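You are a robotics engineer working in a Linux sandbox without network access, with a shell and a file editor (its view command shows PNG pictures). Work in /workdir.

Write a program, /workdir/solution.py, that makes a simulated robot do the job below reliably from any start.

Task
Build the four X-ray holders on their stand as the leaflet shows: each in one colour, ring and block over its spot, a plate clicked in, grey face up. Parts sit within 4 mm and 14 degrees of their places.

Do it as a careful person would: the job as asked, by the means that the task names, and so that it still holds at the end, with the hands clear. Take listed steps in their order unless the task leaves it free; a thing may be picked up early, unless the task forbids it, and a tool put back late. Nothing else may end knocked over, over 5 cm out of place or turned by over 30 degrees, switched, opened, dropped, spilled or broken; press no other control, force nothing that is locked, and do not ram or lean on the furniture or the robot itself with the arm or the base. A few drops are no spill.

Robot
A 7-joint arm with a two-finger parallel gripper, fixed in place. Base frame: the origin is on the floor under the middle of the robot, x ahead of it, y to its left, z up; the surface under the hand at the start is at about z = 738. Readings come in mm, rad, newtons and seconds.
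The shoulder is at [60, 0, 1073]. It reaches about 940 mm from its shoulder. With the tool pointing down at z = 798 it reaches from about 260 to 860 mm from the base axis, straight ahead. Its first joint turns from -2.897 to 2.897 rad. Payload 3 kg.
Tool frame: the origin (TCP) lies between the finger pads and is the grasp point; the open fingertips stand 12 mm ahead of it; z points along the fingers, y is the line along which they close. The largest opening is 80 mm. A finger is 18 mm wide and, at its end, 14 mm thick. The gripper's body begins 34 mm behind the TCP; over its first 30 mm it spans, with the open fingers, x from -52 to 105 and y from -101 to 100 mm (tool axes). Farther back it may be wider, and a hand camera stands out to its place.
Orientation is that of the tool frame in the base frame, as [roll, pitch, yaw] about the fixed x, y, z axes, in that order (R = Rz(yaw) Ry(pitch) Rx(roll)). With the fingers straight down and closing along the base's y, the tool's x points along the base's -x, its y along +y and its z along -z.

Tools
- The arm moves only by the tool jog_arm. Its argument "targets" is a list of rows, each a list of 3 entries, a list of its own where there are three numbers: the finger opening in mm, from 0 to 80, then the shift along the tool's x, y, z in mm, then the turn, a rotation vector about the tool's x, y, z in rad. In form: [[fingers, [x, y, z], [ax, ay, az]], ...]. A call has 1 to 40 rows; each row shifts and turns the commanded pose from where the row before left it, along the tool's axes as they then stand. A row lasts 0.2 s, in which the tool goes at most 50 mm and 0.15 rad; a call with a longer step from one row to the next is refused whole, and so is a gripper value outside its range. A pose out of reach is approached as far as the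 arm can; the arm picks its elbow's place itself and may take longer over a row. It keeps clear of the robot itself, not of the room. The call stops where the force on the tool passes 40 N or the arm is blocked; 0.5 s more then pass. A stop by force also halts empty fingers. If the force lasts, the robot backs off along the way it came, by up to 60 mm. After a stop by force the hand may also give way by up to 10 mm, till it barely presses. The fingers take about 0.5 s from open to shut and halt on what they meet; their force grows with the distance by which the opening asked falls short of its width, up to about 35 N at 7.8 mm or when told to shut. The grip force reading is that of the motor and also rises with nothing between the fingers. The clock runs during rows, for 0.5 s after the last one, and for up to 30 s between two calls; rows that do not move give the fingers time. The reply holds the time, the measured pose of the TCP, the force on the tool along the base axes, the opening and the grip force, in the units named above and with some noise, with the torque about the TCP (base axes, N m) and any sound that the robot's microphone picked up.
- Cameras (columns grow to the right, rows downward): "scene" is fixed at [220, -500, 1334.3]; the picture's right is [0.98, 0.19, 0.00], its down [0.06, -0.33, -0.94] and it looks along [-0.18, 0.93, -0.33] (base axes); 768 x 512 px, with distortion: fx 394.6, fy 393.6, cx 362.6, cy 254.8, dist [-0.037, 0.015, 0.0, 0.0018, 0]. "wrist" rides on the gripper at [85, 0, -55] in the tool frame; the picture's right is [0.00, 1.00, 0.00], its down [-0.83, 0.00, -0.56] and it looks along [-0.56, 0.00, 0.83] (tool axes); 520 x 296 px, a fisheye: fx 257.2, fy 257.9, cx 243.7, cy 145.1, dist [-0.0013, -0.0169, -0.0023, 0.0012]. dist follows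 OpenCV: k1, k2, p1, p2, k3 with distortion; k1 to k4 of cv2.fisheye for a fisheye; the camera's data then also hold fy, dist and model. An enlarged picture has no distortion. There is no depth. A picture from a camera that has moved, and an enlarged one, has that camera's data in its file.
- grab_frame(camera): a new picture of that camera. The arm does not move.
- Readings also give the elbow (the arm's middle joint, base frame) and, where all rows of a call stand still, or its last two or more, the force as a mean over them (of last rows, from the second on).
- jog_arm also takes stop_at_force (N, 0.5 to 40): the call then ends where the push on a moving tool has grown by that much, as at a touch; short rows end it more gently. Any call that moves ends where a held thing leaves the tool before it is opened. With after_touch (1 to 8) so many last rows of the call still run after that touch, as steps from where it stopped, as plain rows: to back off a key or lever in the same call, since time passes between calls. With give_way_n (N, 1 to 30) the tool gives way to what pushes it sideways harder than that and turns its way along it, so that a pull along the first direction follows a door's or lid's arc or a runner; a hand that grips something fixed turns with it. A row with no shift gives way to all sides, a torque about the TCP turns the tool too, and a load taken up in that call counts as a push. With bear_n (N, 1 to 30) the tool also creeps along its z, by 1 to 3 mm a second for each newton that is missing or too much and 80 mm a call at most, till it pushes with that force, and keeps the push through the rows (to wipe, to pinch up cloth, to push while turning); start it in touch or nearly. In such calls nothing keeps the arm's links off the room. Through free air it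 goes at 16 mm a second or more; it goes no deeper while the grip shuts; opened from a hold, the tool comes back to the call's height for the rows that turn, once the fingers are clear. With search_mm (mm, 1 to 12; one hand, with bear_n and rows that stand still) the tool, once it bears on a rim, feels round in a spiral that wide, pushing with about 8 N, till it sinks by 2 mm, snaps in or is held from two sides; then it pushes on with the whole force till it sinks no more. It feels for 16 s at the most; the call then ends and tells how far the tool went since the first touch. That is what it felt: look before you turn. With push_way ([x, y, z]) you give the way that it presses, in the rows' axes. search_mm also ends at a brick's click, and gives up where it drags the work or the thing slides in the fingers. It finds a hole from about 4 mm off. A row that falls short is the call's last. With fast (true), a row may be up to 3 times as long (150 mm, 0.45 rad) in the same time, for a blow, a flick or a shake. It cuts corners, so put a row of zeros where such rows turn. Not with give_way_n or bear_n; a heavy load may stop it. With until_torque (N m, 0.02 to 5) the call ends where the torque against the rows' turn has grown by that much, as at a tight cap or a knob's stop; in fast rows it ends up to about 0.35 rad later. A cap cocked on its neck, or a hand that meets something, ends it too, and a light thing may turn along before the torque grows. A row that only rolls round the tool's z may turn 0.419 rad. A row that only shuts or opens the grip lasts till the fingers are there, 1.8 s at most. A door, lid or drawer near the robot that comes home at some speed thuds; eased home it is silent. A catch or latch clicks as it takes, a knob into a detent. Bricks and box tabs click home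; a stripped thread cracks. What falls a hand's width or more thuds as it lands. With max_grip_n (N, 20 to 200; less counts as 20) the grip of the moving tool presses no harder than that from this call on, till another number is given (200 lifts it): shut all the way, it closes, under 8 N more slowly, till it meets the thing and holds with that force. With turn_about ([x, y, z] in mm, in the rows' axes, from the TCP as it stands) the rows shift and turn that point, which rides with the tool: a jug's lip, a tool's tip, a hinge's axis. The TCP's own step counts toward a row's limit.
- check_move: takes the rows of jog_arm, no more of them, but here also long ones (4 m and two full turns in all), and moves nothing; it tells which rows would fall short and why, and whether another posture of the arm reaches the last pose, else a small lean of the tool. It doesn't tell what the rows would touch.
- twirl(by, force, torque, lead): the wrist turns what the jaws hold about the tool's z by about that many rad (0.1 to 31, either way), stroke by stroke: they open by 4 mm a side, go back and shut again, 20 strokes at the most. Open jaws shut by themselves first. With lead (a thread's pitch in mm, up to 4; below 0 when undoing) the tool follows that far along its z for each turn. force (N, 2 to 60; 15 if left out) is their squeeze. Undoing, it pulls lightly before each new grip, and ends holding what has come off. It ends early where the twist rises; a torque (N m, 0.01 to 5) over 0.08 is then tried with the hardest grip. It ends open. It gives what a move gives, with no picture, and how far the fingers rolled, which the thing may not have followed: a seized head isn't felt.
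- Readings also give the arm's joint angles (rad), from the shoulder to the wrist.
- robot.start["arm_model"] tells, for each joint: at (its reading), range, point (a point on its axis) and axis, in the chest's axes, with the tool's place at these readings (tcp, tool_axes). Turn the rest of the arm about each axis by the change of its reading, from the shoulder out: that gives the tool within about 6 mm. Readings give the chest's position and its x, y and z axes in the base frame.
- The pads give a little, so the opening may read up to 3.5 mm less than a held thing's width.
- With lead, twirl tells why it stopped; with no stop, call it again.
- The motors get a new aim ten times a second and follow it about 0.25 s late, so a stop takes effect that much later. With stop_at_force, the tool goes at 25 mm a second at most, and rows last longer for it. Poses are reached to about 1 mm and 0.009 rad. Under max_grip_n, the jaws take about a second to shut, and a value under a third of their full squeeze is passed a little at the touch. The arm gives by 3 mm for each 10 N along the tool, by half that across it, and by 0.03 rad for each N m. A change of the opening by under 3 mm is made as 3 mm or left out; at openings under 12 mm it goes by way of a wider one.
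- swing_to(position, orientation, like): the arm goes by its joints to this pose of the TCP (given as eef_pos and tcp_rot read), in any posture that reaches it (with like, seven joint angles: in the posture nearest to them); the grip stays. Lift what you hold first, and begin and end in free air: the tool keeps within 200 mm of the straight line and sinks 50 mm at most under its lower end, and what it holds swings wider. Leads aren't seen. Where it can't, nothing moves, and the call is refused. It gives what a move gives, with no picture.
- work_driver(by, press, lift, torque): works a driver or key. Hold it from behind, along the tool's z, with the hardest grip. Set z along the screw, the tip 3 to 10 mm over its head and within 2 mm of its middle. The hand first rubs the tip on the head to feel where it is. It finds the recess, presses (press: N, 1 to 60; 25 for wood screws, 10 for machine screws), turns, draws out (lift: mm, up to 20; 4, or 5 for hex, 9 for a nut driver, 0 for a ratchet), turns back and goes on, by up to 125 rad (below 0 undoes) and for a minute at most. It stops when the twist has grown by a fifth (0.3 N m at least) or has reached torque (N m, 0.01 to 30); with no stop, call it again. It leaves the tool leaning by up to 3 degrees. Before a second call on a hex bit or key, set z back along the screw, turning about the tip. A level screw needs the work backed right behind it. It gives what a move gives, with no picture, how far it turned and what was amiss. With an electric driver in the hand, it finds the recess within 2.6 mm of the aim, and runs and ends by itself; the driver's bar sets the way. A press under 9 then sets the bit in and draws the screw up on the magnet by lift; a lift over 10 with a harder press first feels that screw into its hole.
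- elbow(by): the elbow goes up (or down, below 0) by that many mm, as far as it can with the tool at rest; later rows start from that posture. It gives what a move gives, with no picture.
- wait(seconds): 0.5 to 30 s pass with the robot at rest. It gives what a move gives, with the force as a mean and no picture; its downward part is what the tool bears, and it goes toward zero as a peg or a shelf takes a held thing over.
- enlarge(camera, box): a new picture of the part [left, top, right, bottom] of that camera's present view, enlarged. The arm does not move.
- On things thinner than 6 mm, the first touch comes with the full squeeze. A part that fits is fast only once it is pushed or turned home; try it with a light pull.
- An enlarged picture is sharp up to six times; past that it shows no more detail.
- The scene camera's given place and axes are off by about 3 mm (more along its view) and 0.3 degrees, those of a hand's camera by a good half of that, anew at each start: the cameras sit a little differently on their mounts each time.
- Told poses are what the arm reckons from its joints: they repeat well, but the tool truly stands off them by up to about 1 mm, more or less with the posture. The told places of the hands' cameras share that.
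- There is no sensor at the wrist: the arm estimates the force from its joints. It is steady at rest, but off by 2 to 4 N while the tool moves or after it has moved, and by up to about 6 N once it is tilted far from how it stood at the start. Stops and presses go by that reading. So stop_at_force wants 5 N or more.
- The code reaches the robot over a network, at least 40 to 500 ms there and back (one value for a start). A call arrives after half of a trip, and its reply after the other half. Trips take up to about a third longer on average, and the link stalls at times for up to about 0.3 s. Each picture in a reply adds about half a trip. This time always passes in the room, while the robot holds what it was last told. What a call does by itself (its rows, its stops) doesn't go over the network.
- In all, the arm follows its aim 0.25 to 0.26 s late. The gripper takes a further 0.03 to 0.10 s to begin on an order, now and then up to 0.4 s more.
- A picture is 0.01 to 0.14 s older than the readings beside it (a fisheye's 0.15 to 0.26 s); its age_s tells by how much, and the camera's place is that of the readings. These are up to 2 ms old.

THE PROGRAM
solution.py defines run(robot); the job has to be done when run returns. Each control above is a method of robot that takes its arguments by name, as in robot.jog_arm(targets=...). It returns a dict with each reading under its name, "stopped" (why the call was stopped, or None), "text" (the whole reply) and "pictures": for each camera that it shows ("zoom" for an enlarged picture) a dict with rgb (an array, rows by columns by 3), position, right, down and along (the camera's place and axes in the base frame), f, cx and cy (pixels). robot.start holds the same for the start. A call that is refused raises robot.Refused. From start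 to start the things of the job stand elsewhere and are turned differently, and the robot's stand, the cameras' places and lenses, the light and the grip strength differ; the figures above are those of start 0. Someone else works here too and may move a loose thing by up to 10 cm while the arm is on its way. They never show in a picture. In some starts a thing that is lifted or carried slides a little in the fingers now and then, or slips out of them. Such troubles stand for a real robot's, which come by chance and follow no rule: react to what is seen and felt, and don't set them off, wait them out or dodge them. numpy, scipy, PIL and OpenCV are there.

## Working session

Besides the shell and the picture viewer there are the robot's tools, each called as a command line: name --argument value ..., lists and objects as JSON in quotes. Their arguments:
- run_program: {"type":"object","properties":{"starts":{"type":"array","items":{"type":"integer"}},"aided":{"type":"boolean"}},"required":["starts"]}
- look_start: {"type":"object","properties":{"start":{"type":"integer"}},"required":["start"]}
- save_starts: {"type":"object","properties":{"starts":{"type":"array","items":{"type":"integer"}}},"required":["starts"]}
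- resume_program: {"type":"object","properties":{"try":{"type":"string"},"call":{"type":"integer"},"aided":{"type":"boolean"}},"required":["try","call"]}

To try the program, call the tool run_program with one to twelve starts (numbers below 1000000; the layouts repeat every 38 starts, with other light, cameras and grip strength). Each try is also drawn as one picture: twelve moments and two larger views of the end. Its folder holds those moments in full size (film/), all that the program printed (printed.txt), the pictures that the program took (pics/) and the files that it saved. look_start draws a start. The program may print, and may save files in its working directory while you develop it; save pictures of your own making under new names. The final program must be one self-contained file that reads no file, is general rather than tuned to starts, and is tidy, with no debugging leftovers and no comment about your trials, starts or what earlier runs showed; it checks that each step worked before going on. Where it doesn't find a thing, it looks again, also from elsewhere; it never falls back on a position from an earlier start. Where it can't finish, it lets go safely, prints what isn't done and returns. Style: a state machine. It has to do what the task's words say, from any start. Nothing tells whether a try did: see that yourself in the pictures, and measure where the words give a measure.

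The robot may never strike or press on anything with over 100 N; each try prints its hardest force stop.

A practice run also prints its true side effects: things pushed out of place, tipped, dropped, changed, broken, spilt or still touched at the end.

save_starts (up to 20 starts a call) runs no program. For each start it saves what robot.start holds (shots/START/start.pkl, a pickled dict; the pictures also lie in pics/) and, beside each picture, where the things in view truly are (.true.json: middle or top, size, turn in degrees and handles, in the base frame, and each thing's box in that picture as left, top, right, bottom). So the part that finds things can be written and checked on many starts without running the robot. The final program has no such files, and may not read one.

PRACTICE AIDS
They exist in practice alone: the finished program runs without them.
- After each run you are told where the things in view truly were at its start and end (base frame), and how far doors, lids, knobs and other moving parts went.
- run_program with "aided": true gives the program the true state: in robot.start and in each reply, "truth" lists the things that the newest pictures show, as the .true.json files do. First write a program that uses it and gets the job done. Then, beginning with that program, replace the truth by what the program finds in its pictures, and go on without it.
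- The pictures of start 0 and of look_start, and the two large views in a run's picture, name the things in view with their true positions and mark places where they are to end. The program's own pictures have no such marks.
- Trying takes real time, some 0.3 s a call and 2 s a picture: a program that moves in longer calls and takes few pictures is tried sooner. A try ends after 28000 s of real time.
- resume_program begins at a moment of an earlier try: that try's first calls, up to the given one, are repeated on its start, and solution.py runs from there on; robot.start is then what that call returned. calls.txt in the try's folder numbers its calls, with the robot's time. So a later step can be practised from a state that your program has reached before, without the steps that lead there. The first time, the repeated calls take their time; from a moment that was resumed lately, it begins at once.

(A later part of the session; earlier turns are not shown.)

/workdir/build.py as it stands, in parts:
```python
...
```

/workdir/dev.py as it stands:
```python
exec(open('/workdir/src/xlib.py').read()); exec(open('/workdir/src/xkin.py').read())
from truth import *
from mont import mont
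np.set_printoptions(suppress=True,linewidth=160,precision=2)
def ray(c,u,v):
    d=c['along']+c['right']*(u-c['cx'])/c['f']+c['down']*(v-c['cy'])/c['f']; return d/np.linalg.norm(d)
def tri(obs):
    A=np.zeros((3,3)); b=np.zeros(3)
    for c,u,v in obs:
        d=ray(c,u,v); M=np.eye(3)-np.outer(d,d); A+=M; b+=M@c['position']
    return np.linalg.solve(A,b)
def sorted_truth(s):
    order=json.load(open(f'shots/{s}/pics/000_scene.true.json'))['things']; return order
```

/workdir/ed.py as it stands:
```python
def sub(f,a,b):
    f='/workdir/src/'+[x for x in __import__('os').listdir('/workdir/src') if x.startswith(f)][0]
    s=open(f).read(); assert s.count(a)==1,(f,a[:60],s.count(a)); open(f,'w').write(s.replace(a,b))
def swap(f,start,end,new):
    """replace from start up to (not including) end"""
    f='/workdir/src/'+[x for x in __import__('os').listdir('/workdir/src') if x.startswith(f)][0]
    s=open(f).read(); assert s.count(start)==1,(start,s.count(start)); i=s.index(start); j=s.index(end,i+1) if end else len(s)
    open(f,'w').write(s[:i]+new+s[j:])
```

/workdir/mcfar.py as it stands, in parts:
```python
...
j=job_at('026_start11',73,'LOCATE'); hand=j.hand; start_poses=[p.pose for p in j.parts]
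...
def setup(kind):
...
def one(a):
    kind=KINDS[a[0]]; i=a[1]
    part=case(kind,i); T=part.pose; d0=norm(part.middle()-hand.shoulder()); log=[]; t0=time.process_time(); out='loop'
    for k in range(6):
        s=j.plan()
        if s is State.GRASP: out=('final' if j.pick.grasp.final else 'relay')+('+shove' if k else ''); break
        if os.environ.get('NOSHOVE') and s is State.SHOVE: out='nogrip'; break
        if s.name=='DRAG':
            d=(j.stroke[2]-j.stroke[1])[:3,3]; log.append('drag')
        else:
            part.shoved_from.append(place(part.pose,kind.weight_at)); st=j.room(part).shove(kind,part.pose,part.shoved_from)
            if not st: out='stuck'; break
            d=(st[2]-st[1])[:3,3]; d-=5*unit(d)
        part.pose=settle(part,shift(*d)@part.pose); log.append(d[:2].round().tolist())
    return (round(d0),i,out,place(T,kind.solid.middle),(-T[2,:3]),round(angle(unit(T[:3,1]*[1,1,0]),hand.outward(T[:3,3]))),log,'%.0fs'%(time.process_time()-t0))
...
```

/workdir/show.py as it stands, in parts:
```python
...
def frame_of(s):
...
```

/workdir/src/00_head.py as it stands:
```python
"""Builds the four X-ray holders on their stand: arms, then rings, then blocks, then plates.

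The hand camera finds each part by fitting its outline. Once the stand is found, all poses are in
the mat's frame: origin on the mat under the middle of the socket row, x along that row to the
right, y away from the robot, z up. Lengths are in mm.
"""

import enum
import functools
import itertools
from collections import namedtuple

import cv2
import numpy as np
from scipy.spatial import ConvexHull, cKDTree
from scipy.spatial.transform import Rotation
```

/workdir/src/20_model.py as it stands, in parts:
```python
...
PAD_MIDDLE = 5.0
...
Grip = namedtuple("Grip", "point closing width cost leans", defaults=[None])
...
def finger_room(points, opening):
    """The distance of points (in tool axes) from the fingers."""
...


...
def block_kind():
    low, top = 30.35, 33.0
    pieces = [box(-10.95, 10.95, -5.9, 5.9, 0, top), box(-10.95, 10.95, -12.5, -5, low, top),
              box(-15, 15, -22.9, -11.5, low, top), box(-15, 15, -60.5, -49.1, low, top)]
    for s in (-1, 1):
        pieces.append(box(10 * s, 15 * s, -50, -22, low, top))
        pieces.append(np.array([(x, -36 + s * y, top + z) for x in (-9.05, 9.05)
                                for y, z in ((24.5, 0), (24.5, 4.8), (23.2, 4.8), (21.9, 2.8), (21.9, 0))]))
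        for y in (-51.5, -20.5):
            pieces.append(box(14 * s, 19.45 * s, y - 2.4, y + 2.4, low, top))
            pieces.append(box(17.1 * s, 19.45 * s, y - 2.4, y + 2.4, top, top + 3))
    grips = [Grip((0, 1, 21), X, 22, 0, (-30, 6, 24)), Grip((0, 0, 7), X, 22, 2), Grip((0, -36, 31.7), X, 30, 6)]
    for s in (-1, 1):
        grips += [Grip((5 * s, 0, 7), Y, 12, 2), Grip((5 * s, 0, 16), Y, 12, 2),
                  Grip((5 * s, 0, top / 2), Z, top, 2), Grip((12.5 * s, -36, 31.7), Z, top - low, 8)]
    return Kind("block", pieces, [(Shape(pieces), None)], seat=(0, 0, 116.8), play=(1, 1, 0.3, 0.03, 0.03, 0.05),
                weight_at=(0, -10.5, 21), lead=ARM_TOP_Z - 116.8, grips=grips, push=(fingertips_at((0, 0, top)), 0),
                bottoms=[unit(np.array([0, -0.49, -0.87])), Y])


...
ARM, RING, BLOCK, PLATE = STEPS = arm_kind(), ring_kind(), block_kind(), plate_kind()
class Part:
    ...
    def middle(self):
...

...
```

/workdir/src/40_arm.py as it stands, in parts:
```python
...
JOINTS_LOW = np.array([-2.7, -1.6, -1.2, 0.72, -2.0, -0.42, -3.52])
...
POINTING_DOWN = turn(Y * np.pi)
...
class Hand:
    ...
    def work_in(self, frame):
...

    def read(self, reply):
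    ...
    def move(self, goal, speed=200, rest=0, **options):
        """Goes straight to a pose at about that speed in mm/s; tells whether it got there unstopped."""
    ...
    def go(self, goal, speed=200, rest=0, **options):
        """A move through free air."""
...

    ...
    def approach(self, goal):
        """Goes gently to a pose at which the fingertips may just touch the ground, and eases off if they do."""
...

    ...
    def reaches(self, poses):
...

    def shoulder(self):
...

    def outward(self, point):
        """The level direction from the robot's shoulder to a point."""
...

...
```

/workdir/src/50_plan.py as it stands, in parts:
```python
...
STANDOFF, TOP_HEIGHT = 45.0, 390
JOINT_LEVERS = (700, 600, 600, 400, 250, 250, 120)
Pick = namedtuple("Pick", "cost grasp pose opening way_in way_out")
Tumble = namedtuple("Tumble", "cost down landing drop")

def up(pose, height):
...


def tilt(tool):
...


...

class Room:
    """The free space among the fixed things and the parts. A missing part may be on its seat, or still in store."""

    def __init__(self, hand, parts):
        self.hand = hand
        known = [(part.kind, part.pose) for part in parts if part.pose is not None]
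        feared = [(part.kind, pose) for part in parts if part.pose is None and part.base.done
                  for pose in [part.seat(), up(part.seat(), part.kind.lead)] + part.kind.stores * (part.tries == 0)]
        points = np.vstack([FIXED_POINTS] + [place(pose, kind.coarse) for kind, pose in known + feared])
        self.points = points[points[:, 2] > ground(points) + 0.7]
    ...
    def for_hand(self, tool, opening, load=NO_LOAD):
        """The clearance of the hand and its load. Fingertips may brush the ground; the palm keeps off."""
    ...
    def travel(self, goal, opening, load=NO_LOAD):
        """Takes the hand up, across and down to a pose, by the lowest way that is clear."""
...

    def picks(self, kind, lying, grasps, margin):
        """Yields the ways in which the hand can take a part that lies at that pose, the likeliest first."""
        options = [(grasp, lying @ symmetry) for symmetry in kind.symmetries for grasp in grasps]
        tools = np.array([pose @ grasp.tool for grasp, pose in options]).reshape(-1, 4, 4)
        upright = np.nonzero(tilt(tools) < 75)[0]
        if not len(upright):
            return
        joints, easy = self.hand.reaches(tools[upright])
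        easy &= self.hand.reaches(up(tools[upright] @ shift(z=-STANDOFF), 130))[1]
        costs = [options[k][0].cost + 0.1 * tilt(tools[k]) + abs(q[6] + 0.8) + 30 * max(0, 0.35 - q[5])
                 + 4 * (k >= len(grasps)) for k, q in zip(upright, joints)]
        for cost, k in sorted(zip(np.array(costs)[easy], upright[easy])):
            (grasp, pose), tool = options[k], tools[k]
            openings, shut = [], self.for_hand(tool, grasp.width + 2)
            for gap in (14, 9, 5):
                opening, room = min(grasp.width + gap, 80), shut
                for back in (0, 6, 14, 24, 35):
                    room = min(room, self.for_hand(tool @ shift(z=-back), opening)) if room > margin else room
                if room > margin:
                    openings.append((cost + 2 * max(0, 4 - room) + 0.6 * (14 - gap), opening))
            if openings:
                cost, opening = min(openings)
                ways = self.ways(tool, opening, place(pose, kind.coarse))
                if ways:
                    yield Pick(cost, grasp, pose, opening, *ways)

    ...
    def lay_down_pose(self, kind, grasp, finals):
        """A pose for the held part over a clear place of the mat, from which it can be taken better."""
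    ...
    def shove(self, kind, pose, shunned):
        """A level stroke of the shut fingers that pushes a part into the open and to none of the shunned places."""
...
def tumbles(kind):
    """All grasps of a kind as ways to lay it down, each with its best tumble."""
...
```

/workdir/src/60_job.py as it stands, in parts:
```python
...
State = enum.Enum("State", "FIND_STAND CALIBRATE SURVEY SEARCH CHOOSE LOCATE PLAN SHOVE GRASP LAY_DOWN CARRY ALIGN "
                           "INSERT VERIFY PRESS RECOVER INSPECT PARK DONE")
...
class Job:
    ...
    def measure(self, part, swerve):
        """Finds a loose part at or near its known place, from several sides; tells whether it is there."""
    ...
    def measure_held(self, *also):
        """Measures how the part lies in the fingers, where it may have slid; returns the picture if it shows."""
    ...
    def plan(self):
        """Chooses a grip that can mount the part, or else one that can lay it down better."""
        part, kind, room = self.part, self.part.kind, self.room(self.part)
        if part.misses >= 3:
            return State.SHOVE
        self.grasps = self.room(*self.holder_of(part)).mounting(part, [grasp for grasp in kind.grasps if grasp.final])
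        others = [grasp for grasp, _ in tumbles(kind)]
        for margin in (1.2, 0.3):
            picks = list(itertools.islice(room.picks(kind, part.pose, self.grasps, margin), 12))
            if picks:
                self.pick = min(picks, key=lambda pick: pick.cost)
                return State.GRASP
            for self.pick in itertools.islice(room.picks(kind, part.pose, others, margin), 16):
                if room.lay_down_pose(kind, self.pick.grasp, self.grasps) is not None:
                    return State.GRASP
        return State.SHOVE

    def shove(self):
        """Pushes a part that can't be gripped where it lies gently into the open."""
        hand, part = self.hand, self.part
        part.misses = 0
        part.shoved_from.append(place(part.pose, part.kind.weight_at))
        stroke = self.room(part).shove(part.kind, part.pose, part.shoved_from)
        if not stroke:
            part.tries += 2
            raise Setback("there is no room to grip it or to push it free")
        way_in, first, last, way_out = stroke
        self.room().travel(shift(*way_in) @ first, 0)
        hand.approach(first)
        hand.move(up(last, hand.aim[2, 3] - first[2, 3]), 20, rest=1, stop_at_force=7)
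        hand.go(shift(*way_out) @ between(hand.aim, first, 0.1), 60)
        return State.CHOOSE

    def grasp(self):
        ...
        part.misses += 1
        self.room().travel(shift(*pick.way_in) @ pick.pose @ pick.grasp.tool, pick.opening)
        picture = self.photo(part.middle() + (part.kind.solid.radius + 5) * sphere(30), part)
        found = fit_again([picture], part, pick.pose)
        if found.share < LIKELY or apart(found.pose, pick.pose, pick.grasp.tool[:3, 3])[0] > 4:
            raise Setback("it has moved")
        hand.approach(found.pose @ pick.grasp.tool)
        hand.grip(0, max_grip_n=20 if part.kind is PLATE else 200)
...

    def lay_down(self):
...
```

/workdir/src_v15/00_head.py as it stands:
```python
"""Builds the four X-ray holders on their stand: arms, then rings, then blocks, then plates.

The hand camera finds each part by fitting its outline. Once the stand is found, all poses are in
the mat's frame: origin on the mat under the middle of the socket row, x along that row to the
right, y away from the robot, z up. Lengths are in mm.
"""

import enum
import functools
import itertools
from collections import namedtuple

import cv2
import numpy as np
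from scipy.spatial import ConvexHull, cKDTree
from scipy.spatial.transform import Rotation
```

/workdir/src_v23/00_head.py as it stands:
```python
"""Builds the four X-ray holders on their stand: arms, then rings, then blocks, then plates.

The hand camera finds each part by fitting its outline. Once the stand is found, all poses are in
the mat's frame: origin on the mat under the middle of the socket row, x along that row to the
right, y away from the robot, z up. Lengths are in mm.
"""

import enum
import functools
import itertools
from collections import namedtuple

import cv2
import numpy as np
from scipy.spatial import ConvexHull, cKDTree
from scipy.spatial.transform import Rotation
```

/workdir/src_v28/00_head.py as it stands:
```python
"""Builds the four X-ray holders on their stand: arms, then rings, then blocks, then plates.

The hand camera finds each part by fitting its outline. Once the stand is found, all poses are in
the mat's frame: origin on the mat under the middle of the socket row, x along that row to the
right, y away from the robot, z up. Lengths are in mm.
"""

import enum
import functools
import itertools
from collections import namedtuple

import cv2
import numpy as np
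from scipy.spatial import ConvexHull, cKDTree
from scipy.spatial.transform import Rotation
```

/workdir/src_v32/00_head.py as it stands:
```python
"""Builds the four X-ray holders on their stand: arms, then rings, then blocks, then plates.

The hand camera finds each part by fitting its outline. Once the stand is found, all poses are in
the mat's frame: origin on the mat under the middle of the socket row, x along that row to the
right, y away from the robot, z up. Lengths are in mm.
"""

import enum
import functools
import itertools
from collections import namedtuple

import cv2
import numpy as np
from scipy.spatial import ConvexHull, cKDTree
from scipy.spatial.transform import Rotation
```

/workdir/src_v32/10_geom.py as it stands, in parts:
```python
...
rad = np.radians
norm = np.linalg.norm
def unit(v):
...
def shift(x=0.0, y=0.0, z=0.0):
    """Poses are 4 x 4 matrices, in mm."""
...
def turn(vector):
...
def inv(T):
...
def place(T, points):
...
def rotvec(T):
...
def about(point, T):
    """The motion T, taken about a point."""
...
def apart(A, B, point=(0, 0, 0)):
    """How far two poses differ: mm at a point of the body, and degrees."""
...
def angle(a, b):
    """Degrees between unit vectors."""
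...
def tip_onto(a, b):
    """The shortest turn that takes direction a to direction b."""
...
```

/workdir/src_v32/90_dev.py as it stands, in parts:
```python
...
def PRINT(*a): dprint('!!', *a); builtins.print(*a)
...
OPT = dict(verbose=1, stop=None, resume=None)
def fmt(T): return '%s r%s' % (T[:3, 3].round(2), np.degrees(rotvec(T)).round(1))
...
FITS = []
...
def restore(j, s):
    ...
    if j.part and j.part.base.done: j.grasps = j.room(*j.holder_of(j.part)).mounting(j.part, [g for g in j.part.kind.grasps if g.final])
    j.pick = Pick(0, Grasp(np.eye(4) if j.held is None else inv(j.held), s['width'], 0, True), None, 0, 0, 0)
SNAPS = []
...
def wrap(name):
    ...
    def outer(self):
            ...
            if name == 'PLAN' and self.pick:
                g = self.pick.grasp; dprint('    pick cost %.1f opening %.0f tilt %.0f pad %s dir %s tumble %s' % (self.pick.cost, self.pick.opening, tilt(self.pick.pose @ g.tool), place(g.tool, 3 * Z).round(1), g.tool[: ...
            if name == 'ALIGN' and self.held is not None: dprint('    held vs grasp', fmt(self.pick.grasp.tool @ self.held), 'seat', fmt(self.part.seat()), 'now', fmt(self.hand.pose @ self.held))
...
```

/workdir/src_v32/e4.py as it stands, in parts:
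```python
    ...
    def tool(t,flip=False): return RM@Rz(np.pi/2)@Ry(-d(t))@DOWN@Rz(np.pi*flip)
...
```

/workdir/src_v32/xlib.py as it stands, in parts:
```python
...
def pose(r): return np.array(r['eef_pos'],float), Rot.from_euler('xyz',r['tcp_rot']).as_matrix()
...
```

```bash
cd /workdir && cp -r src src_v33 && cat > tmp/e.py <<'P'
from ed import *
sub('50','''Pick = namedtuple("Pick", "cost grasp pose opening way_in way_out")
''','''SQUARE = np.eye(4)
SKEWS = [about(PAD_MIDDLE * Z, turn(place(turn(Z * rad(side)), X * rad(degrees))))
         for degrees in (10, 20, 30) for side in (90, 270, 45, 135, 225, 315, 0, 180)]
Pick = namedtuple("Pick", "cost grasp pose skew opening way_in way_out")
''')
sub('50','''class Room:
''','''def straddle(grasp, points):
    """The opening that a grip taken askew needs round a part's points (in tool axes); None if the pads miss it."""
    for width in np.arange(grasp.width, 70, 2):
        if finger_room(points, width + 2) > 0.7:
            pinched = points[(np.abs(points - 3 * Z) < [8, width / 2 + 1, 8]).all(1), 1]
            return width if len(pinched) and np.ptp(pinched) > grasp.width else None
    return None


class Room:
''')
sub('50','def picks(self, kind, lying, grasps, margin):','def picks(self, kind, lying, grasps, margin, skew=SQUARE):')
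sub('50','''for grasp, pose in options]).reshape(-1, 4, 4)
''','''for grasp, pose in options]).reshape(-1, 4, 4) @ skew
''')
sub('50','''            openings, shut = [], self.for_hand(tool, grasp.width + 2)
            for gap in (14, 9, 5):
                opening, room = min(grasp.width + gap, 80), shut
''','''            width = grasp.width if skew is SQUARE else straddle(grasp, place(inv(tool) @ pose, kind.coarse))
            if width is None:
                continue
            openings, shut = [], self.for_hand(tool, grasp.width + 2)
            for gap in (14, 9, 5):
                opening, room = min(width + gap, 80), shut
''')
sub('50','yield Pick(cost, grasp, pose, opening, *ways)','yield Pick(cost, grasp, pose, skew, opening, *ways)')
swap('60','        for margin in (1.2, 0.3):\n','    def shove(self)','''        for margin, skew in [(1.2, SQUARE), (0.3, SQUARE)] + [(1.2, skew) for skew in SKEWS if kind in (RING, BLOCK)]:
            picks = list(itertools.islice(room.picks(kind, part.pose, self.grasps, margin), 12))
            if picks:
                self.pick = min(picks, key=lambda pick: pick.cost)
                return State.GRASP
            for self.pick in itertools.islice(room.picks(kind, part.pose, others, margin, skew), 16):
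                if room.lay_down_pose(kind, self.pick.grasp, self.grasps) is not None:
                    return State.GRASP
        return State.SHOVE

''')
sub('90',"0, True), None, 0, 0, 0)","0, True), None, SQUARE, 0, 0, 0)")
sub('90',"tumble %s' % (","tumble %s skew %s' % (")
sub('90',"not g.final))","not g.final, np.degrees(rotvec(self.pick.skew)).round()))")
s=open('/workdir/mcfar.py').read()
s=s.replace("+('+shove' if k else ''); break","+('+shove' if k else '')+('' if j.pick.skew is SQUARE else ' skew %s w%.0f o%.0f pad %s tilt %.0f'%(np.degrees(rotvec(j.pick.skew)).round(),j.pick.grasp.width,j.pick.opening,place(j.pick.grasp.tool,3*Z),tilt(j.pick.pose@j.pick.grasp.tool@j.pick.skew))); break")
open('/workdir/mcfar.py','w').write(s)
P
./py tmp/e.py; export OMP_NUM_THREADS=1 OPENBLAS_NUM_THREADS=1; time NOSHOVE=1 timeout 560 ./py mcfar.py block 0 120 | grep -v "final \[\|relay \["
```

```text
891 34 relay skew [10.  0.  0.] w22 o40 pad [ 0.  1. 27.] tilt 22 [349.1 -29.6   0.5] [ 0.  -0.3 -0.9] 81 [] 1s
892 53 relay skew [7. 7. 0.] w22 o38 pad [ 0.   0.4 27. ] tilt 29 [386.8 -74.5  -3.9] [-0.  -0.5 -0.9] 70 [] 1s
893 29 relay skew [7. 7. 0.] w22 o38 pad [ 0.   3.3 23.6] tilt 13 [347.    3.4   1.6] [ 0.  -0.6 -0.8] 110 [] 1s
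897 11 relay skew [10.  0.  0.] w30 o46 pad [  0.  -34.6  34.9] tilt 14 [233.9  44.4   9.3] [ 0.  -0.6 -0.8] 30 [] 3s
900 116 relay skew [7. 7. 0.] w22 o38 pad [ 0.   3.1 23.8] tilt 16 [248.1  17.    6.1] [ 0.  -0.5 -0.9] 127 [] 2s
904 2 relay skew [7. 7. 0.] w3 o21 pad [-14.6 -38.8  31.7] tilt 42 [404.   52.2  11.4] [ 0.9  0.3 -0. ] 63 [] 1s
906 75 relay skew [20.  0.  0.] w22 o44 pad [ 0.   2.8 24. ] tilt 20 [390.2   1.5  -3.9] [ 0.  -0.5 -0.9] 80 [] 3s
912 35 nogrip [238.3  23.7   3.4] [ 0.  -0.4 -0.9] 7 [] 6s
913 58 relay skew [7. 7. 0.] w22 o38 pad [ 0.   3.6 23.3] tilt 19 [364.9 -10.2   1.6] [-0.  -0.6 -0.8] 117 [] 1s
913 91 relay skew [20.  0.  0.] w22 o44 pad [ 0.   2.8 24. ] tilt 22 [369.9  19.5   0.5] [-0.  -0.3 -0.9] 99 [] 3s
918 49 relay skew [20.  0.  0.] w22 o44 pad [ 0.   2.8 24. ] tilt 22 [368.9  -5.9   0.5] [-0.  -0.3 -0.9] 96 [] 3s
921 18 relay skew [-14.  14.   0.] w22 o39 pad [ 0.   0.4 27. ] tilt 51 [342.5  45.8  -3.9] [ 0.  -0.5 -0.9] 60 [] 2s
926 26 relay skew [-21.  21.   0.] w12 o58 pad [14.9  0.   6.5] tilt 37 [351.3  51.2   5.4] [-0.9 -0.1 -0.5] 117 [] 6s
926 99 relay skew [30.  0.  0.] w22 o39 pad [ 0.   3.1 23.8] tilt 28 [316.8  53.1   1.6] [ 0.  -0.6 -0.8] 118 [] 8s
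928 95 relay skew [20.  0.  0.] w22 o42 pad [ 0.   6.5 23.4] tilt 38 [297.4  48.2   4.4] [ 0.  -0.5 -0.8] 127 [] 6s
929 109 relay skew [20.  0.  0.] w22 o42 pad [ 0.   4.  22.8] tilt 29 [343.3  17.4   1.6] [-0.  -0.6 -0.8] 105 [] 4s
930 1 nogrip [372.6 -15.2  -0.9] [-0.  -0.5 -0.8] 92 [] 5s
930 59 nogrip [239.4  45.1   5.4] [ 0.3 -0.5 -0.9] 103 [] 8s
930 69 relay skew [7. 7. 0.] w30 o46 pad [  0.  -36.   39.2] tilt 28 [335.7   7.5   0.5] [-0.  -0.3 -0.9] 38 [] 1s
930 89 relay skew [30.  0.  0.] w22 o48 pad [ 0.   4.5 25.9] tilt 31 [289.7  24.7   6.1] [-0.  -0.5 -0.9] 95 [] 5s
930 92 relay skew [20.  0.  0.] w12 o32 pad [14.9  0.   7.5] tilt 39 [423.7  43.1  11.4] [-0.9  0.3 -0. ] 63 [] 3s
931 39 relay skew [-21. -21.   0.] w22 o42 pad [ 0.   2.8 32.2] tilt 47 [410.2  19.9  -3.9] [-0.  -0.5 -0.9] 63 [] 4s
932 63 relay skew [7. 7. 0.] w22 o38 pad [ 0.   4.  22.8] tilt 39 [413.6  35.5  -3.9] [-0.  -0.5 -0.9] 124 [] 1s
934 86 nogrip [303.2  49.   14.5] [-0.2  0.3  0.9] 46 [] 5s
935 115 nogrip [282.2  37.3  19.7] [-0.   0.3  1. ] 26 [] 5s
936 43 relay skew [30.  0.  0.] w3 o31 pad [ 12.5 -36.   31.7] tilt 37 [311.8  24.1  12.5] [-0.9 -0.  -0.4] 49 [] 4s
936 107 relay skew [-7.  7.  0.] w22 o38 pad [ 0.   4.2 22.4] tilt 31 [252.2  47.8  11.4] [-0.  -0.5 -0.9] 163 [] 2s
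937 52 nogrip [335.9  11.5   1.6] [ 0.  -0.6 -0.8] 76 [] 5s
940 23 nogrip [317.5  22.9   2.1] [ 0.2 -0.4 -0.9] 29 [] 3s
941 56 nogrip [404.6  42.3   5.6] [-1.  -0.  -0.3] 81 [] 4s
941 105 nogrip [390.4  46.2  -3.9] [-0.  -0.5 -0.9] 65 [] 4s
943 15 relay skew [7. 7. 0.] w22 o38 pad [ 0.   3.8 23.1] tilt 33 [394.6  54.7  -3.9] [-0.  -0.5 -0.9] 137 [] 1s
943 80 relay skew [7. 7. 0.] w22 o38 pad [ 0.   4.2 22.4] tilt 35 [333.6   3.8   1.6] [-0.  -0.6 -0.8] 136 [] 1s
944 96 relay skew [-7.  7.  0.] w30 o46 pad [  0.  -37.6  39. ] tilt 39 [305.9  25.8   0.5] [ 0.  -0.3 -0.9] 20 [] 1s
946 21 nogrip [304.2  53.7   1.6] [-0.  -0.6 -0.8] 95 [] 5s
947 84 relay skew [7. 7. 0.] w30 o46 pad [  0.  -37.2  37.6] tilt 35 [421.9   6.1  -3.9] [-0.  -0.5 -0.9] 30 [] 1s
947 114 relay skew [10.  0.  0.] w22 o40 pad [ 0.   4.4 21.7] tilt 50 [420.7  50.1  -3.9] [ 0.  -0.5 -0.9] 127 [] 2s
948 46 nogrip [270.3  48.7  32.9] [0.1 1.  0.1] 157 [] 3s
950 5 nogrip [398.6 -26.1  -3.9] [ 0.  -0.5 -0.9] 104 [] 4s
951 72 nogrip [369.9  32.7  11.4] [-0.9  0.3  0. ] 29 [] 3s
952 17 nogrip [326.3  36.    9.7] [ 0.8  0.  -0.6] 111 [] 4s
953 100 nogrip [364.1  36.7   0.5] [-0.  -0.3 -0.9] 65 [] 3s
953 117 relay skew [7. 7. 0.] w30 o46 pad [  0.  -37.6  39. ] tilt 39 [321.5  35.7   0.5] [-0.  -0.3 -0.9] 19 [] 1s
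954 74 relay skew [20.  0.  0.] w30 o48 pad [  0.  -38.4  37.2] tilt 47 [361.5  36.4   0.5] [-0.  -0.3 -0.9] 45 [] 2s
954 118 nogrip [415.4 -26.5  12.4] [-0.   0.3  1. ] 38 [] 4s
956 10 nogrip [393.3  10.   12.4] [-0.   0.3  1. ] 58 [] 5s
956 101 nogrip [408.9 -16.8  12.4] [-0.   0.3  1. ] 36 [] 4s
957 66 nogrip [325.4  41.8   9.7] [-0.8  0.  -0.6] 59 [] 4s
957 108 nogrip [407.3  48.7  -3.9] [ 0.  -0.5 -0.9] 46 [] 3s
960 4 nogrip [383.4  -2.9  -3.9] [-0.  -0.5 -0.9] 66 [] 3s
960 79 nogrip [396.   40.   -3.9] [-0.  -0.5 -0.9] 28 [] 3s
961 64 nogrip [376.9  39.3  -3.2] [-0.  -0.5 -0.9] 119 [] 4s
961 110 nogrip [368.9  39.2  -3.9] [ 0.  -0.5 -0.9] 7 [] 3s
962 106 nogrip [331.1  44.3   5.6] [-1.  -0.  -0.3] 54 [] 3s
963 41 nogrip [382.    2.1  -3.9] [ 0.  -0.5 -0.9] 106 [] 3s
964 98 relay skew [-14.  14.   0.] w22 o40 pad [ 0.  11.9 18.1] tilt 47 [381.6  40.   -3.9] [-0.  -0.5 -0.9] 133 [] 2s
966 93 relay skew [7. 7. 0.] w22 o38 pad [ 0.   9.8 16.5] tilt 36 [386.7  35.7  -3.9] [-0.  -0.5 -0.9] 151 [] 1s
968 82 nogrip [373.4  30.1  -3.9] [-0.  -0.5 -0.9] 3 [] 3s
real	1m56.239s
user	3m40.105s
sys	0m0.242s
```

```bash
cd /workdir && cat > tmp/t.py <<'P'
from mcfar import *
import dev2, multiprocessing as mp
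if len(sys.argv)>1: dev2.JOINTS_LOW[3]=float(sys.argv[1])
if len(sys.argv)>2: dev2.SKEWS[:]=[about(PAD_MIDDLE * Z, turn(place(turn(Z * rad(side)), X * rad(degrees)))) for degrees in eval(sys.argv[2]) for side in (45, 135, 225, 315, 0, 180)]
def f(a):
    kind=BLOCK; part=setup(kind); hand.work_in(frame_of(21)); hand.aim=hand.pose=shift(250,-150,200)@turn(Z*1)@POINTING_DOWN
    c=np.array([418,-11,0.]); o=hand.outward(c); lo,hi=-40,40; what=None
    for _ in range(4):
        m=(lo+hi)/2
        T=shift(*(c+o*m))@tip_onto(Y,o)@turn(Z*rad(a))@tip_onto(kind.bottoms[0],-Z)@shift(*-kind.solid.middle)
        part.pose=up(T,-10-place(T,kind.solid.corners)[:,2].min())
        if j.plan() is State.GRASP: lo=m; what=(round(norm(part.middle()-hand.shoulder())),np.degrees(rotvec(j.pick.skew)).round(),j.pick.grasp.width,place(j.pick.grasp.tool,3*Z))
        else: hi=m
    return a,what
tumbles(BLOCK)
with mp.Pool(2) as P:
    for r in P.map(f,range(0,181,15),1): print(*r)
P
export OMP_NUM_THREADS=1 OPENBLAS_NUM_THREADS=1; python3 -c "
import numpy as np
"; time ./py tmp/t.py 0.72; time ./py tmp/t.py 0.6 "(12,24,36)"
```

```text
0 (962, array([7., 7., 0.]), 30, array([  0. , -37.6,  39. ]))
15 (962, array([-7.,  7.,  0.]), 30, array([  0. , -37.6,  39. ]))
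30 (948, array([7., 7., 0.]), 30, array([  0. , -37.2,  37.6]))
45 (944, array([-7.,  7.,  0.]), 30, array([  0. , -36.7,  35.1]))
60 (930, array([20.,  0.,  0.]), 22, array([ 0. ,  0.2, 28.5]))
75 (920, array([20.,  0.,  0.]), 22, array([ 0. ,  1. , 24.5]))
90 (934, array([30.,  0.,  0.]), 22, array([ 0. ,  9.3, 26.4]))
105 (944, array([30.,  0.,  0.]), 22, array([ 0. ,  5. , 25.5]))
120 (958, array([30.,  0.,  0.]), 22, array([ 0. ,  4.5, 30.2]))
135 (967, array([20.,  0.,  0.]), 22, array([ 0. ,  9.8, 16.5]))
150 (967, array([0., 0., 0.]), 22, array([ 0. , 10.5, 14.8]))
165 (967, array([0., 0., 0.]), 22, array([ 0. ,  4.3, 22.1]))
180 (967, array([0., 0., 0.]), 22, array([ 0. ,  4.3, 22.1]))
0 (967, array([-8.,  8.,  0.]), 30, array([  0. , -37.6,  39. ]))
15 (967, array([-8., -8.,  0.]), 30, array([  0. , -39.1,  38.6]))
30 (939, array([0., 0., 0.]), 30, array([  0. , -36. ,  37.7]))
45 (953, array([-8.,  8.,  0.]), 30, array([  0. , -37.6,  39. ]))
60 (939, array([25., 25.,  0.]), 22, array([ 0. ,  2.8, 32.2]))
75 (934, array([25., 25.,  0.]), 22, array([ 0. ,  3.6, 30.6]))
90 (930, array([25., 25.,  0.]), 22, array([ 0.,  1., 27.]))
105 (944, array([ 25., -25.,   0.]), 22, array([ 0.,  9., 29.]))
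120 (962, array([ 25., -25.,   0.]), 22, array([ 0. , 10.5, 27.2]))
135 (967, array([17., 17.,  0.]), 22, array([ 0. ,  6.2, 24. ]))
150 (967, array([0., 0., 0.]), 22, array([ 0. ,  6.9, 22.2]))
165 (967, array([0., 0., 0.]), 22, array([ 0. ,  4.3, 22.1]))
180 (967, array([0., 0., 0.]), 22, array([ 0. ,  4.2, 22.4]))
real	0m53.729s
user	1m42.704s
sys	0m0.196s

real	0m41.725s
user	1m18.454s
sys	0m0.191s
```

```bash
cd /workdir && cat > tmp/t2.py <<'P'
from mcfar import *
import dev2
kind=BLOCK; part=setup(kind); hand.work_in(frame_of(21)); hand.aim=hand.pose=shift(250,-150,200)@turn(Z*1)@POINTING_DOWN
c=np.array([418,-11,0.]); o=hand.outward(c); a=float(sys.argv[1]); m=float(sys.argv[2])
T=shift(*(c+o*m))@tip_onto(Y,o)@turn(Z*rad(a))@tip_onto(kind.bottoms[0],-Z)@shift(*-kind.solid.middle)
part.pose=up(T,-10-place(T,kind.solid.corners)[:,2].min()); print(norm(part.middle()-hand.shoulder()))
room=j.room(part); G=[g for g,_ in tumbles(kind)]
for deg in (20,30,40):
  for side in range(0,360,45):
    skew=about(PAD_MIDDLE * Z, turn(place(turn(Z * rad(side)), X * rad(deg))))
    tools=part.pose@np.array([g.tool for g in G])@skew; u=np.nonzero(tilt(tools)<75)[0]
    q,e=hand.reaches(tools[u]); e2=hand.reaches(up(tools[u]@shift(z=-STANDOFF),130))[1]
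    K=u[e&e2]; W=[straddle(G[k],place(inv(tools[k])@part.pose,kind.coarse)) for k in K]
    R=[(round(room.for_hand(tools[k],w+5),1),w,G[k].width) for k,w in zip(K,W) if w]
    print(deg,side,len(u),e.sum(),len(K),len(R),sorted(R)[-3:])
P
./py tmp/t2.py 75 0 | sed 's/np.float64//g;s/np.int64//g'
```

```text
934.3110426638813
20 0 852 27 27 25 [((-44.2), (18), 12), ((-31.7), (18), 12), ((-31.7), (18), 12)]
20 45 891 39 39 37 [((-23.3), (52), 12), ((-11.8), (38), 12), ((-10.0), (26), 12)]
20 90 979 28 28 2 [((-86.4), (2.6499999999999986), 2.6499999999999986), ((-85.0), (8.649999999999999), 2.6499999999999986)]
20 135 891 22 22 22 [((-61.8), (39.0), 33.0), ((-47.6), (16), 12), ((-47.5), (16), 12)]
20 180 852 36 36 34 [((-14.0), (18), 12), ((-8.2), (18), 12), ((-8.1), (18), 12)]
20 225 887 39 39 37 [((-10.0), (26), 12), ((-9.6), (52), 12), ((-9.0), (26), 12)]
20 270 974 28 28 2 [((-86.4), (2.6499999999999986), 2.6499999999999986), ((-85.0), (8.649999999999999), 2.6499999999999986)]
20 315 887 20 20 20 [((-63.4), (12.649999999999999), 2.6499999999999986), ((-62.4), (39.0), 33.0), ((-61.8), (39.0), 33.0)]
30 0 964 104 98 77 [((-6.9), (34), 22), ((-6.6), (34), 22), ((-6.1), (34), 22)]
30 45 910 55 55 50 [((-9.2), (42), 12), ((-7.2), (54), 12), ((-6.8), (56), 12)]
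30 90 1031 40 40 3 [((-85.6), (2.6499999999999986), 2.6499999999999986), ((-84.6), (8.649999999999999), 2.6499999999999986), ((-84.5), (2.6499999999999986), 2.6499999999999986)]
30 135 910 38 32 26 [((-52.2), (8.649999999999999), 2.6499999999999986), ((-31.3), (18), 12), ((-31.2), (18), 12)]
30 180 964 114 108 87 [((-6.1), (34), 22), ((-5.4), (22), 12), ((-5.3), (22), 12)]
30 225 902 69 69 64 [((-6.5), (58), 12), ((-6.0), (54), 12), ((-5.9), (56), 12)]
30 270 1023 40 40 2 [((-84.6), (8.649999999999999), 2.6499999999999986), ((-84.5), (2.6499999999999986), 2.6499999999999986)]
30 315 902 23 23 22 [((-56.8), (8.649999999999999), 2.6499999999999986), ((-56.5), (8.649999999999999), 2.6499999999999986), ((-52.2), (8.649999999999999), 2.6499999999999986)]
40 0 995 209 206 173 [((-18.6), (65.0), 33.0), ((-14.1), (22.65), 2.6499999999999986), ((-14.0), (14.649999999999999), 2.6499999999999986)]
40 45 945 70 68 54 [((-11.7), (24), 12), ((-7.9), (64), 12), ((5.3), (32), 22)]
40 90 1083 48 48 0 []
40 135 944 62 62 45 [((-41.8), (10.649999999999999), 2.6499999999999986), ((-36.8), (22), 12), ((-36.8), (22), 12)]
40 180 994 184 182 154 [((-15.9), (40), 22), ((-14.1), (22.65), 2.6499999999999986), ((-14.0), (14.649999999999999), 2.6499999999999986)]
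40 225 936 81 79 65 [((-2.6), (22), 12), ((-2.3), (24), 12), ((5.3), (32), 22)]
40 270 1075 48 48 4 [((-85.8), (2.6499999999999986), 2.6499999999999986), ((-85.7), (8.649999999999999), 2.6499999999999986), ((-85.5), (2.6499999999999986), 2.6499999999999986)]
40 315 936 53 52 39 [((-42.4), (12.649999999999999), 2.6499999999999986), ((-42.1), (10.649999999999999), 2.6499999999999986), ((-41.8), (10.649999999999999), 2.6499999999999986)]
```

```bash
cd /workdir && cat > tmp/e.py <<'P'
from ed import *
swap('50','SKEWS = [','Pick = ','''SKEWS = [about(PAD_MIDDLE * Z, turn(place(turn(Z * rad(side)), X * rad(degrees))))
         for degrees in (12, 22, 30, 38) for side in (45, 135, 225, 315, 0, 180)]
''')
swap('50','def straddle(','class Room:','''def straddle(width, points):
    """For a grip of that width taken askew: its middle and its width along the tool's y, by the part's points."""
    x, y, z = points.T
    within = np.abs(y) < width / 2 + 14
    swept, pinched = y[within & (np.abs(x) < 11) & (z < 14)], y[within & (np.abs(x) < 8) & (np.abs(z - 2) < 8)]
    if not len(pinched) or np.ptp(pinched) < 0.8 * width:
        return None
    return (swept.min() + swept.max()) / 2, np.ptp(swept)


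''')
swap('50','            width = grasp.width if skew is SQUARE','            for gap in (14, 9, 5)','''            span = (0, grasp.width) if skew is SQUARE else straddle(grasp.width, place(inv(tool) @ pose, kind.fine))
            if span is None:
                continue
            tool, width = tool @ shift(y=span[0]), span[1]
            openings, shut = [], self.for_hand(tool, grasp.width + 2)
''')
sub('50','yield Pick(cost, grasp, pose, skew, opening, *ways)','yield Pick(cost, grasp, pose, skew @ shift(y=span[0]), opening, *ways)')
sub('20','''Grip((0, 0, 7), X, 22, 2), Grip((0, -36, 31.7), X, 30, 6)]''','''Grip((0, 0, 7), X, 22, 2), Grip((0, 1, 26), X, 22, 8),
             Grip((0, -36, 31.7), X, 30, 6)]''')
s=open('/workdir/mcfar.py').read()
s=s.replace("j.pick.skew is SQUARE","np.allclose(j.pick.skew,SQUARE)")
open('/workdir/mcfar.py','w').write(s)
P
./py tmp/e.py; export OMP_NUM_THREADS=1 OPENBLAS_NUM_THREADS=1; time ./py tmp/t.py 0.72;  time ./py tmp/t.py 0.62
```

```text
0 (962, array([8., 8., 0.]), 30, array([  0. , -37.6,  39. ]))
15 (962, array([-8.,  8.,  0.]), 30, array([  0. , -37.6,  39. ]))
30 (948, array([8., 8., 0.]), 30, array([  0. , -37.2,  37.6]))
45 (948, array([-8.,  8.,  0.]), 30, array([  0. , -37.6,  39. ]))
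60 (939, array([-16.,  16.,   0.]), 30, array([  0. , -36. ,  39.2]))
75 (934, array([27., 27.,  0.]), 22, array([ 0. ,  2.8, 37.2]))
90 (934, array([30.,  0.,  0.]), 22, array([ 0. ,  2.2, 31.9]))
105 (944, array([30.,  0.,  0.]), 22, array([ 0. ,  6. , 26.6]))
120 (967, array([-38.,   0.,   0.]), 12, array([-14.6,   0. ,  13.4]))
135 (967, array([22.,  0.,  0.]), 22, array([ 0. ,  9.8, 16.5]))
150 (967, array([0., 0., 0.]), 22, array([ 0. , 10.5, 14.8]))
165 (967, array([0., 0., 0.]), 22, array([ 0. ,  4.3, 22.1]))
180 (967, array([0., 0., 0.]), 22, array([ 0. ,  4.3, 22.1]))
0 (962, array([0., 0., 0.]), 30, array([  0. , -37.2,  37.6]))
15 (962, array([-8.,  8.,  0.]), 30, array([  0. , -37.2,  37.6]))
30 (948, array([8., 8., 0.]), 30, array([  0. , -36.7,  35.1]))
45 (953, array([-12.,   0.,   0.]), 30, array([  0. , -37.6,  39. ]))
60 (939, array([-16.,  16.,   0.]), 30, array([  0. , -36. ,  39.2]))
75 (934, array([27., 27.,  0.]), 22, array([ 0. ,  3.6, 30.6]))
90 (939, array([30.,  0.,  0.]), 22, array([ 0. ,  4.1, 32.9]))
105 (948, array([30.,  0.,  0.]), 22, array([ 0. ,  5.5, 30. ]))
120 (967, array([-38.,   0.,   0.]), 12, array([-14.6,   0. ,  13.4]))
135 (967, array([16., 16.,  0.]), 22, array([ 0. ,  7.9, 24.1]))
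150 (967, array([0., 0., 0.]), 22, array([ 0. ,  6.9, 22.2]))
165 (967, array([0., 0., 0.]), 22, array([ 0. ,  4.3, 22.1]))
180 (967, array([0., 0., 0.]), 22, array([ 0. ,  4.2, 22.4]))
real	0m50.073s
user	1m35.202s
sys	0m0.144s

real	0m49.081s
user	1m33.895s
sys	0m0.181s
```

```bash
cd /workdir && python3 build.py "stop=name=='LOCATE'"
```

```text
1882 lines
```

run_program --starts '[21]' --aided true

```text
start 21: the program ran to its end; ended at 138 s after 85 calls; force stops 0; side effects: none; picture: runs/035_start21/film.png
truly, at the start (base frame, mm): teal collared arm middle [320.0, 617.0, 808.0], turned -30.0 degrees; teal aiming ring middle [601.0, 585.0, 755.0], turned -30.0 degrees; teal holder block middle [786.0, 486.0, 742.0], turned 31.0 degrees; orange collared arm middle [283.0, 552.0, 808.0], turned -30.0 degrees; orange aiming ring middle [162.0, 841.0, 755.0], turned -30.0 degrees; orange holder block middle [529.0, 514.0, 752.0], turned 151.0 degrees; purple collared arm middle [264.0, 649.0, 808.0], turned -30.0 degrees; purple aiming ring middle [698.0, 574.0, 755.0], turned -50.0 degrees; purple holder block middle [170.0, 674.0, 752.0], turned 14.0 degrees; green collared arm middle [226.0, 585.0, 808.0], turned -30.0 degrees; green aiming ring middle [242.0, 795.0, 755.0], turned -30.0 degrees; green holder block middle [86.0, 713.0, 752.0], turned 177.0 degrees; sleeved plate middle [398.0, 571.0, 756.0], turned -30.0 degrees; sleeved plate middle [358.0, 502.0, 756.0], turned -30.0 degrees; sleeved plate middle [463.0, 533.0, 756.0], turned -30.0 degrees; sleeved plate middle [422.0, 464.0, 756.0], turned -30.0 degrees
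truly, at the end (base frame, mm): teal collared arm middle [320.0, 617.0, 808.0], turned -30.0 degrees; teal aiming ring middle [601.0, 585.0, 755.0], turned -30.0 degrees; teal holder block middle [786.0, 486.0, 742.0], turned 31.0 degrees; orange collared arm middle [283.0, 552.0, 808.0], turned -30.0 degrees; orange aiming ring middle [162.0, 841.0, 755.0], turned -30.0 degrees; orange holder block middle [529.0, 514.0, 752.0], turned 151.0 degrees; purple collared arm middle [264.0, 649.0, 808.0], turned -30.0 degrees; purple aiming ring middle [698.0, 574.0, 755.0], turned -50.0 degrees; purple holder block middle [170.0, 674.0, 752.0], turned 14.0 degrees; green collared arm middle [226.0, 585.0, 808.0], turned -30.0 degrees; green aiming ring middle [242.0, 795.0, 755.0], turned -30.0 degrees; green holder block middle [86.0, 713.0, 752.0], turned 177.0 degrees; sleeved plate middle [398.0, 571.0, 756.0], turned -30.0 degrees; sleeved plate middle [358.0, 502.0, 756.0], turned -30.0 degrees; sleeved plate middle [463.0, 533.0, 756.0], turned -30.0 degrees; sleeved plate middle [422.0, 464.0, 756.0], turned -30.0 degrees
STOPPED by dev
```

```bash
cd /workdir && cat > tmp/s1.py <<'P'
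def script(j):
    hand=j.hand; OPT['verbose']=2
    part=j.part=[p for p in j.parts if p.kind is BLOCK and p.colour=='teal'][0]; kind=part.kind
    def tell(): PRINT('block',part.middle().round(1),'d',norm(part.middle()-hand.shoulder()).round(),'down',-part.pose[2,:3],'ang',angle(unit(part.pose[:3,1]*[1,1,0]),hand.outward(part.middle())).round())
    j.measure(part,0); tell()
    for local,force in TESTS:
        P=place(part.pose,kind.fine); at=place(part.pose,local); o=hand.outward(at)
        tool=tip_onto(X,o)@turn(-Y*rad(40))@POINTING_DOWN
        tip=place(tool,[(9,0,12),(-9,0,12)]); tip=tip[tip[:,2].argmin()]
        tool=shift(*(at-tip+30*Z))@tool
        while finger_room(place(inv(tool),P),0)>0.3: tool=up(tool,-0.3)
        PRINT('tool',tool[:3,3],hand.reaches(tool))
        j.room().travel(up(tool,20),0)
        hand.go(up(tool,3),25,rest=3); idle=hand.push
        for k in range(8):
            hand.move(up(hand.aim,-1),rest=3); PRINT('  z',(hand.pose-tool)[2,3].round(1),'push',round(hand.push-idle,1))
            if hand.push-idle>force: break
        for k in range(4):
            ok=hand.move(shift(*-10*o)@hand.aim,20,rest=0); PRINT('  ',ok,hand.pose[:3,3].round(1),(np.array(hand.robot.last['force'])@hand.frame[:3,:3]).round(1))
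        hand.go(up(hand.aim,40),60)
        part.pose=shift(*-20*o)@part.pose
        j.measure(part,0); tell()
TESTS=[((0,5.9,33),3),((0,-54,33),3)]
P
python3 build.py resume=035_start21:85 script=tmp/s1.py
```

```text
resume 85 CHOOSE
1907 lines
```

resume_program --try "035_start21" --call 85 --aided true

```text
start 21: the program ran to its end; ended at 205 s after 46 calls; force stops 0; side effects: none; picture: runs/036_start21/film.png
truly, at the start (base frame, mm): teal collared arm middle [320.0, 617.0, 808.0], turned -30.0 degrees; teal aiming ring middle [601.0, 585.0, 755.0], turned -30.0 degrees; teal holder block middle [786.0, 486.0, 742.0], turned 31.0 degrees; orange collared arm middle [283.0, 552.0, 808.0], turned -30.0 degrees; orange aiming ring middle [162.0, 841.0, 755.0], turned -30.0 degrees; orange holder block middle [529.0, 514.0, 752.0], turned 151.0 degrees; purple collared arm middle [264.0, 649.0, 808.0], turned -30.0 degrees; purple aiming ring middle [698.0, 574.0, 755.0], turned -50.0 degrees; purple holder block middle [170.0, 674.0, 752.0], turned 14.0 degrees; green collared arm middle [226.0, 585.0, 808.0], turned -30.0 degrees; green aiming ring middle [242.0, 795.0, 755.0], turned -30.0 degrees; green holder block middle [86.0, 713.0, 752.0], turned 177.0 degrees; sleeved plate middle [398.0, 571.0, 756.0], turned -30.0 degrees; sleeved plate middle [358.0, 502.0, 756.0], turned -30.0 degrees; sleeved plate middle [463.0, 533.0, 756.0], turned -30.0 degrees; sleeved plate middle [422.0, 464.0, 756.0], turned -30.0 degrees
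truly, at the end (base frame, mm): teal collared arm middle [320.0, 617.0, 808.0], turned -30.0 degrees; teal aiming ring middle [601.0, 585.0, 755.0], turned -30.0 degrees; teal holder block middle [765.0, 471.0, 742.0], turned 22.0 degrees; orange collared arm middle [283.0, 552.0, 808.0], turned -30.0 degrees; orange aiming ring middle [162.0, 841.0, 755.0], turned -30.0 degrees; orange holder block middle [529.0, 514.0, 752.0], turned 151.0 degrees; purple collared arm middle [264.0, 649.0, 808.0], turned -30.0 degrees; purple aiming ring middle [698.0, 574.0, 755.0], turned -50.0 degrees; purple holder block middle [170.0, 674.0, 752.0], turned 14.0 degrees; green collared arm middle [226.0, 585.0, 808.0], turned -30.0 degrees; green aiming ring middle [242.0, 795.0, 755.0], turned -30.0 degrees; green holder block middle [86.0, 713.0, 752.0], turned 177.0 degrees; sleeved plate middle [398.0, 571.0, 756.0], turned -30.0 degrees; sleeved plate middle [358.0, 502.0, 756.0], turned -30.0 degrees; sleeved plate middle [463.0, 533.0, 756.0], turned -30.0 degrees; sleeved plate middle [422.0, 464.0, 756.0], turned -30.0 degrees
block [417.7 -10.1  -3.9] d 934.0 down [-0.   -0.49 -0.87] ang 87.0
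tool [398.01  -0.12  39.85] (array([[ 0.62,  1.32,  0.  ,  0.95,  0.  ,  0.18, -0.  ]]), array([ True]))
  z 2.1 push 0.0
  z 0.9 push 0.0
  z 0.2 push -0.4
  z -0.9 push -0.3
  z -1.1 push 1.4
  z -1.2 push 3.7
   True [393.3  -7.8  40.5] [-1.5  2.7  7. ]
   True [388.5 -16.7  39.8] [-2.5  1.5  7.6]
   True [385.8 -27.7  35.4] [0.1 2.2 2. ]
   True [381.5 -35.9  35.7] [1.6 2.7 3. ]
block [421.2  -6.9  -3.9] d 938.0 down [ 0.   -0.49 -0.87] ang 87.0
tool [447.3  -22.12  12.55] (array([[ 0.55,  1.43, -0.  ,  0.82, -0.  ,  0.2 ,  0.  ]]), array([ True]))
  z 1.9 push -0.1
  z 1.1 push -0.0
  z 0.2 push 0.2
  z -0.2 push 1.3
  z -0.4 push 3.4
   True [443.2 -30.4  12.5] [0.  3.7 4.4]
   True [438.6 -38.8  13. ] [-0.   3.6  6.2]
   True [433.9 -47.6  13.2] [0.2 3.4 7.3]
   True [429.5 -55.4  13.2] [0.5 4.6 7.9]
block [407.4 -34.4  -3.9] d 910.0 down [ 0.   -0.49 -0.87] ang 79.0
```

```bash
cd /workdir && cat > tmp/e.py <<'P'
from ed import *
sub('60','''        self.room().travel(shift(*pick.way_in) @ pick.pose @ pick.grasp.tool, pick.opening)
''','''        tool = pick.grasp.tool @ pick.skew
        self.room().travel(shift(*pick.way_in) @ pick.pose @ tool, pick.opening)
''')
sub('60','apart(found.pose, pick.pose, pick.grasp.tool[:3, 3])','apart(found.pose, pick.pose, tool[:3, 3])')
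sub('60','hand.approach(found.pose @ pick.grasp.tool)','hand.approach(found.pose @ tool)')
P
./py tmp/e.py
cat > tmp/s2.py <<'P'
def script(j):
    hand=j.hand; OPT['verbose']=2
    part=j.part=[p for p in j.parts if p.kind is BLOCK and p.colour=='teal'][0]; kind=part.kind
    part.seat=lambda: shift(-117)@kind.seat
    def tell(): PRINT('block',part.middle().round(1),'d',norm(part.middle()-hand.shoulder()).round(),'down',-part.pose[2,:3],'ang',angle(unit(part.pose[:3,1]*[1,1,0]),hand.outward(part.middle())).round())
    j.measure(part,0); tell()
    s=j.plan(); PRINT(s)
    if s is not State.GRASP: return
    PRINT(fmt(j.pick.skew),j.pick.opening,j.pick.grasp.width)
    j.check_hold=lambda: PRINT('width',hand.width,hand.robot.last['force'])
    j.grasp(); h0=j.held
    for h in (h0,j.pick.skew@h0):
        j.held=h; FITS.clear(); PRINT(j.measure_held() is not None,max(f[3].share for f in FITS),fmt(j.held@inv(h)))
        if max(f[3].share for f in FITS)>.8: break
    j.lay_down(); j.measure(part,0); tell()
P
python3 build.py resume=035_start21:85 script=tmp/s2.py
```

```text
resume 85 CHOOSE
1900 lines
```

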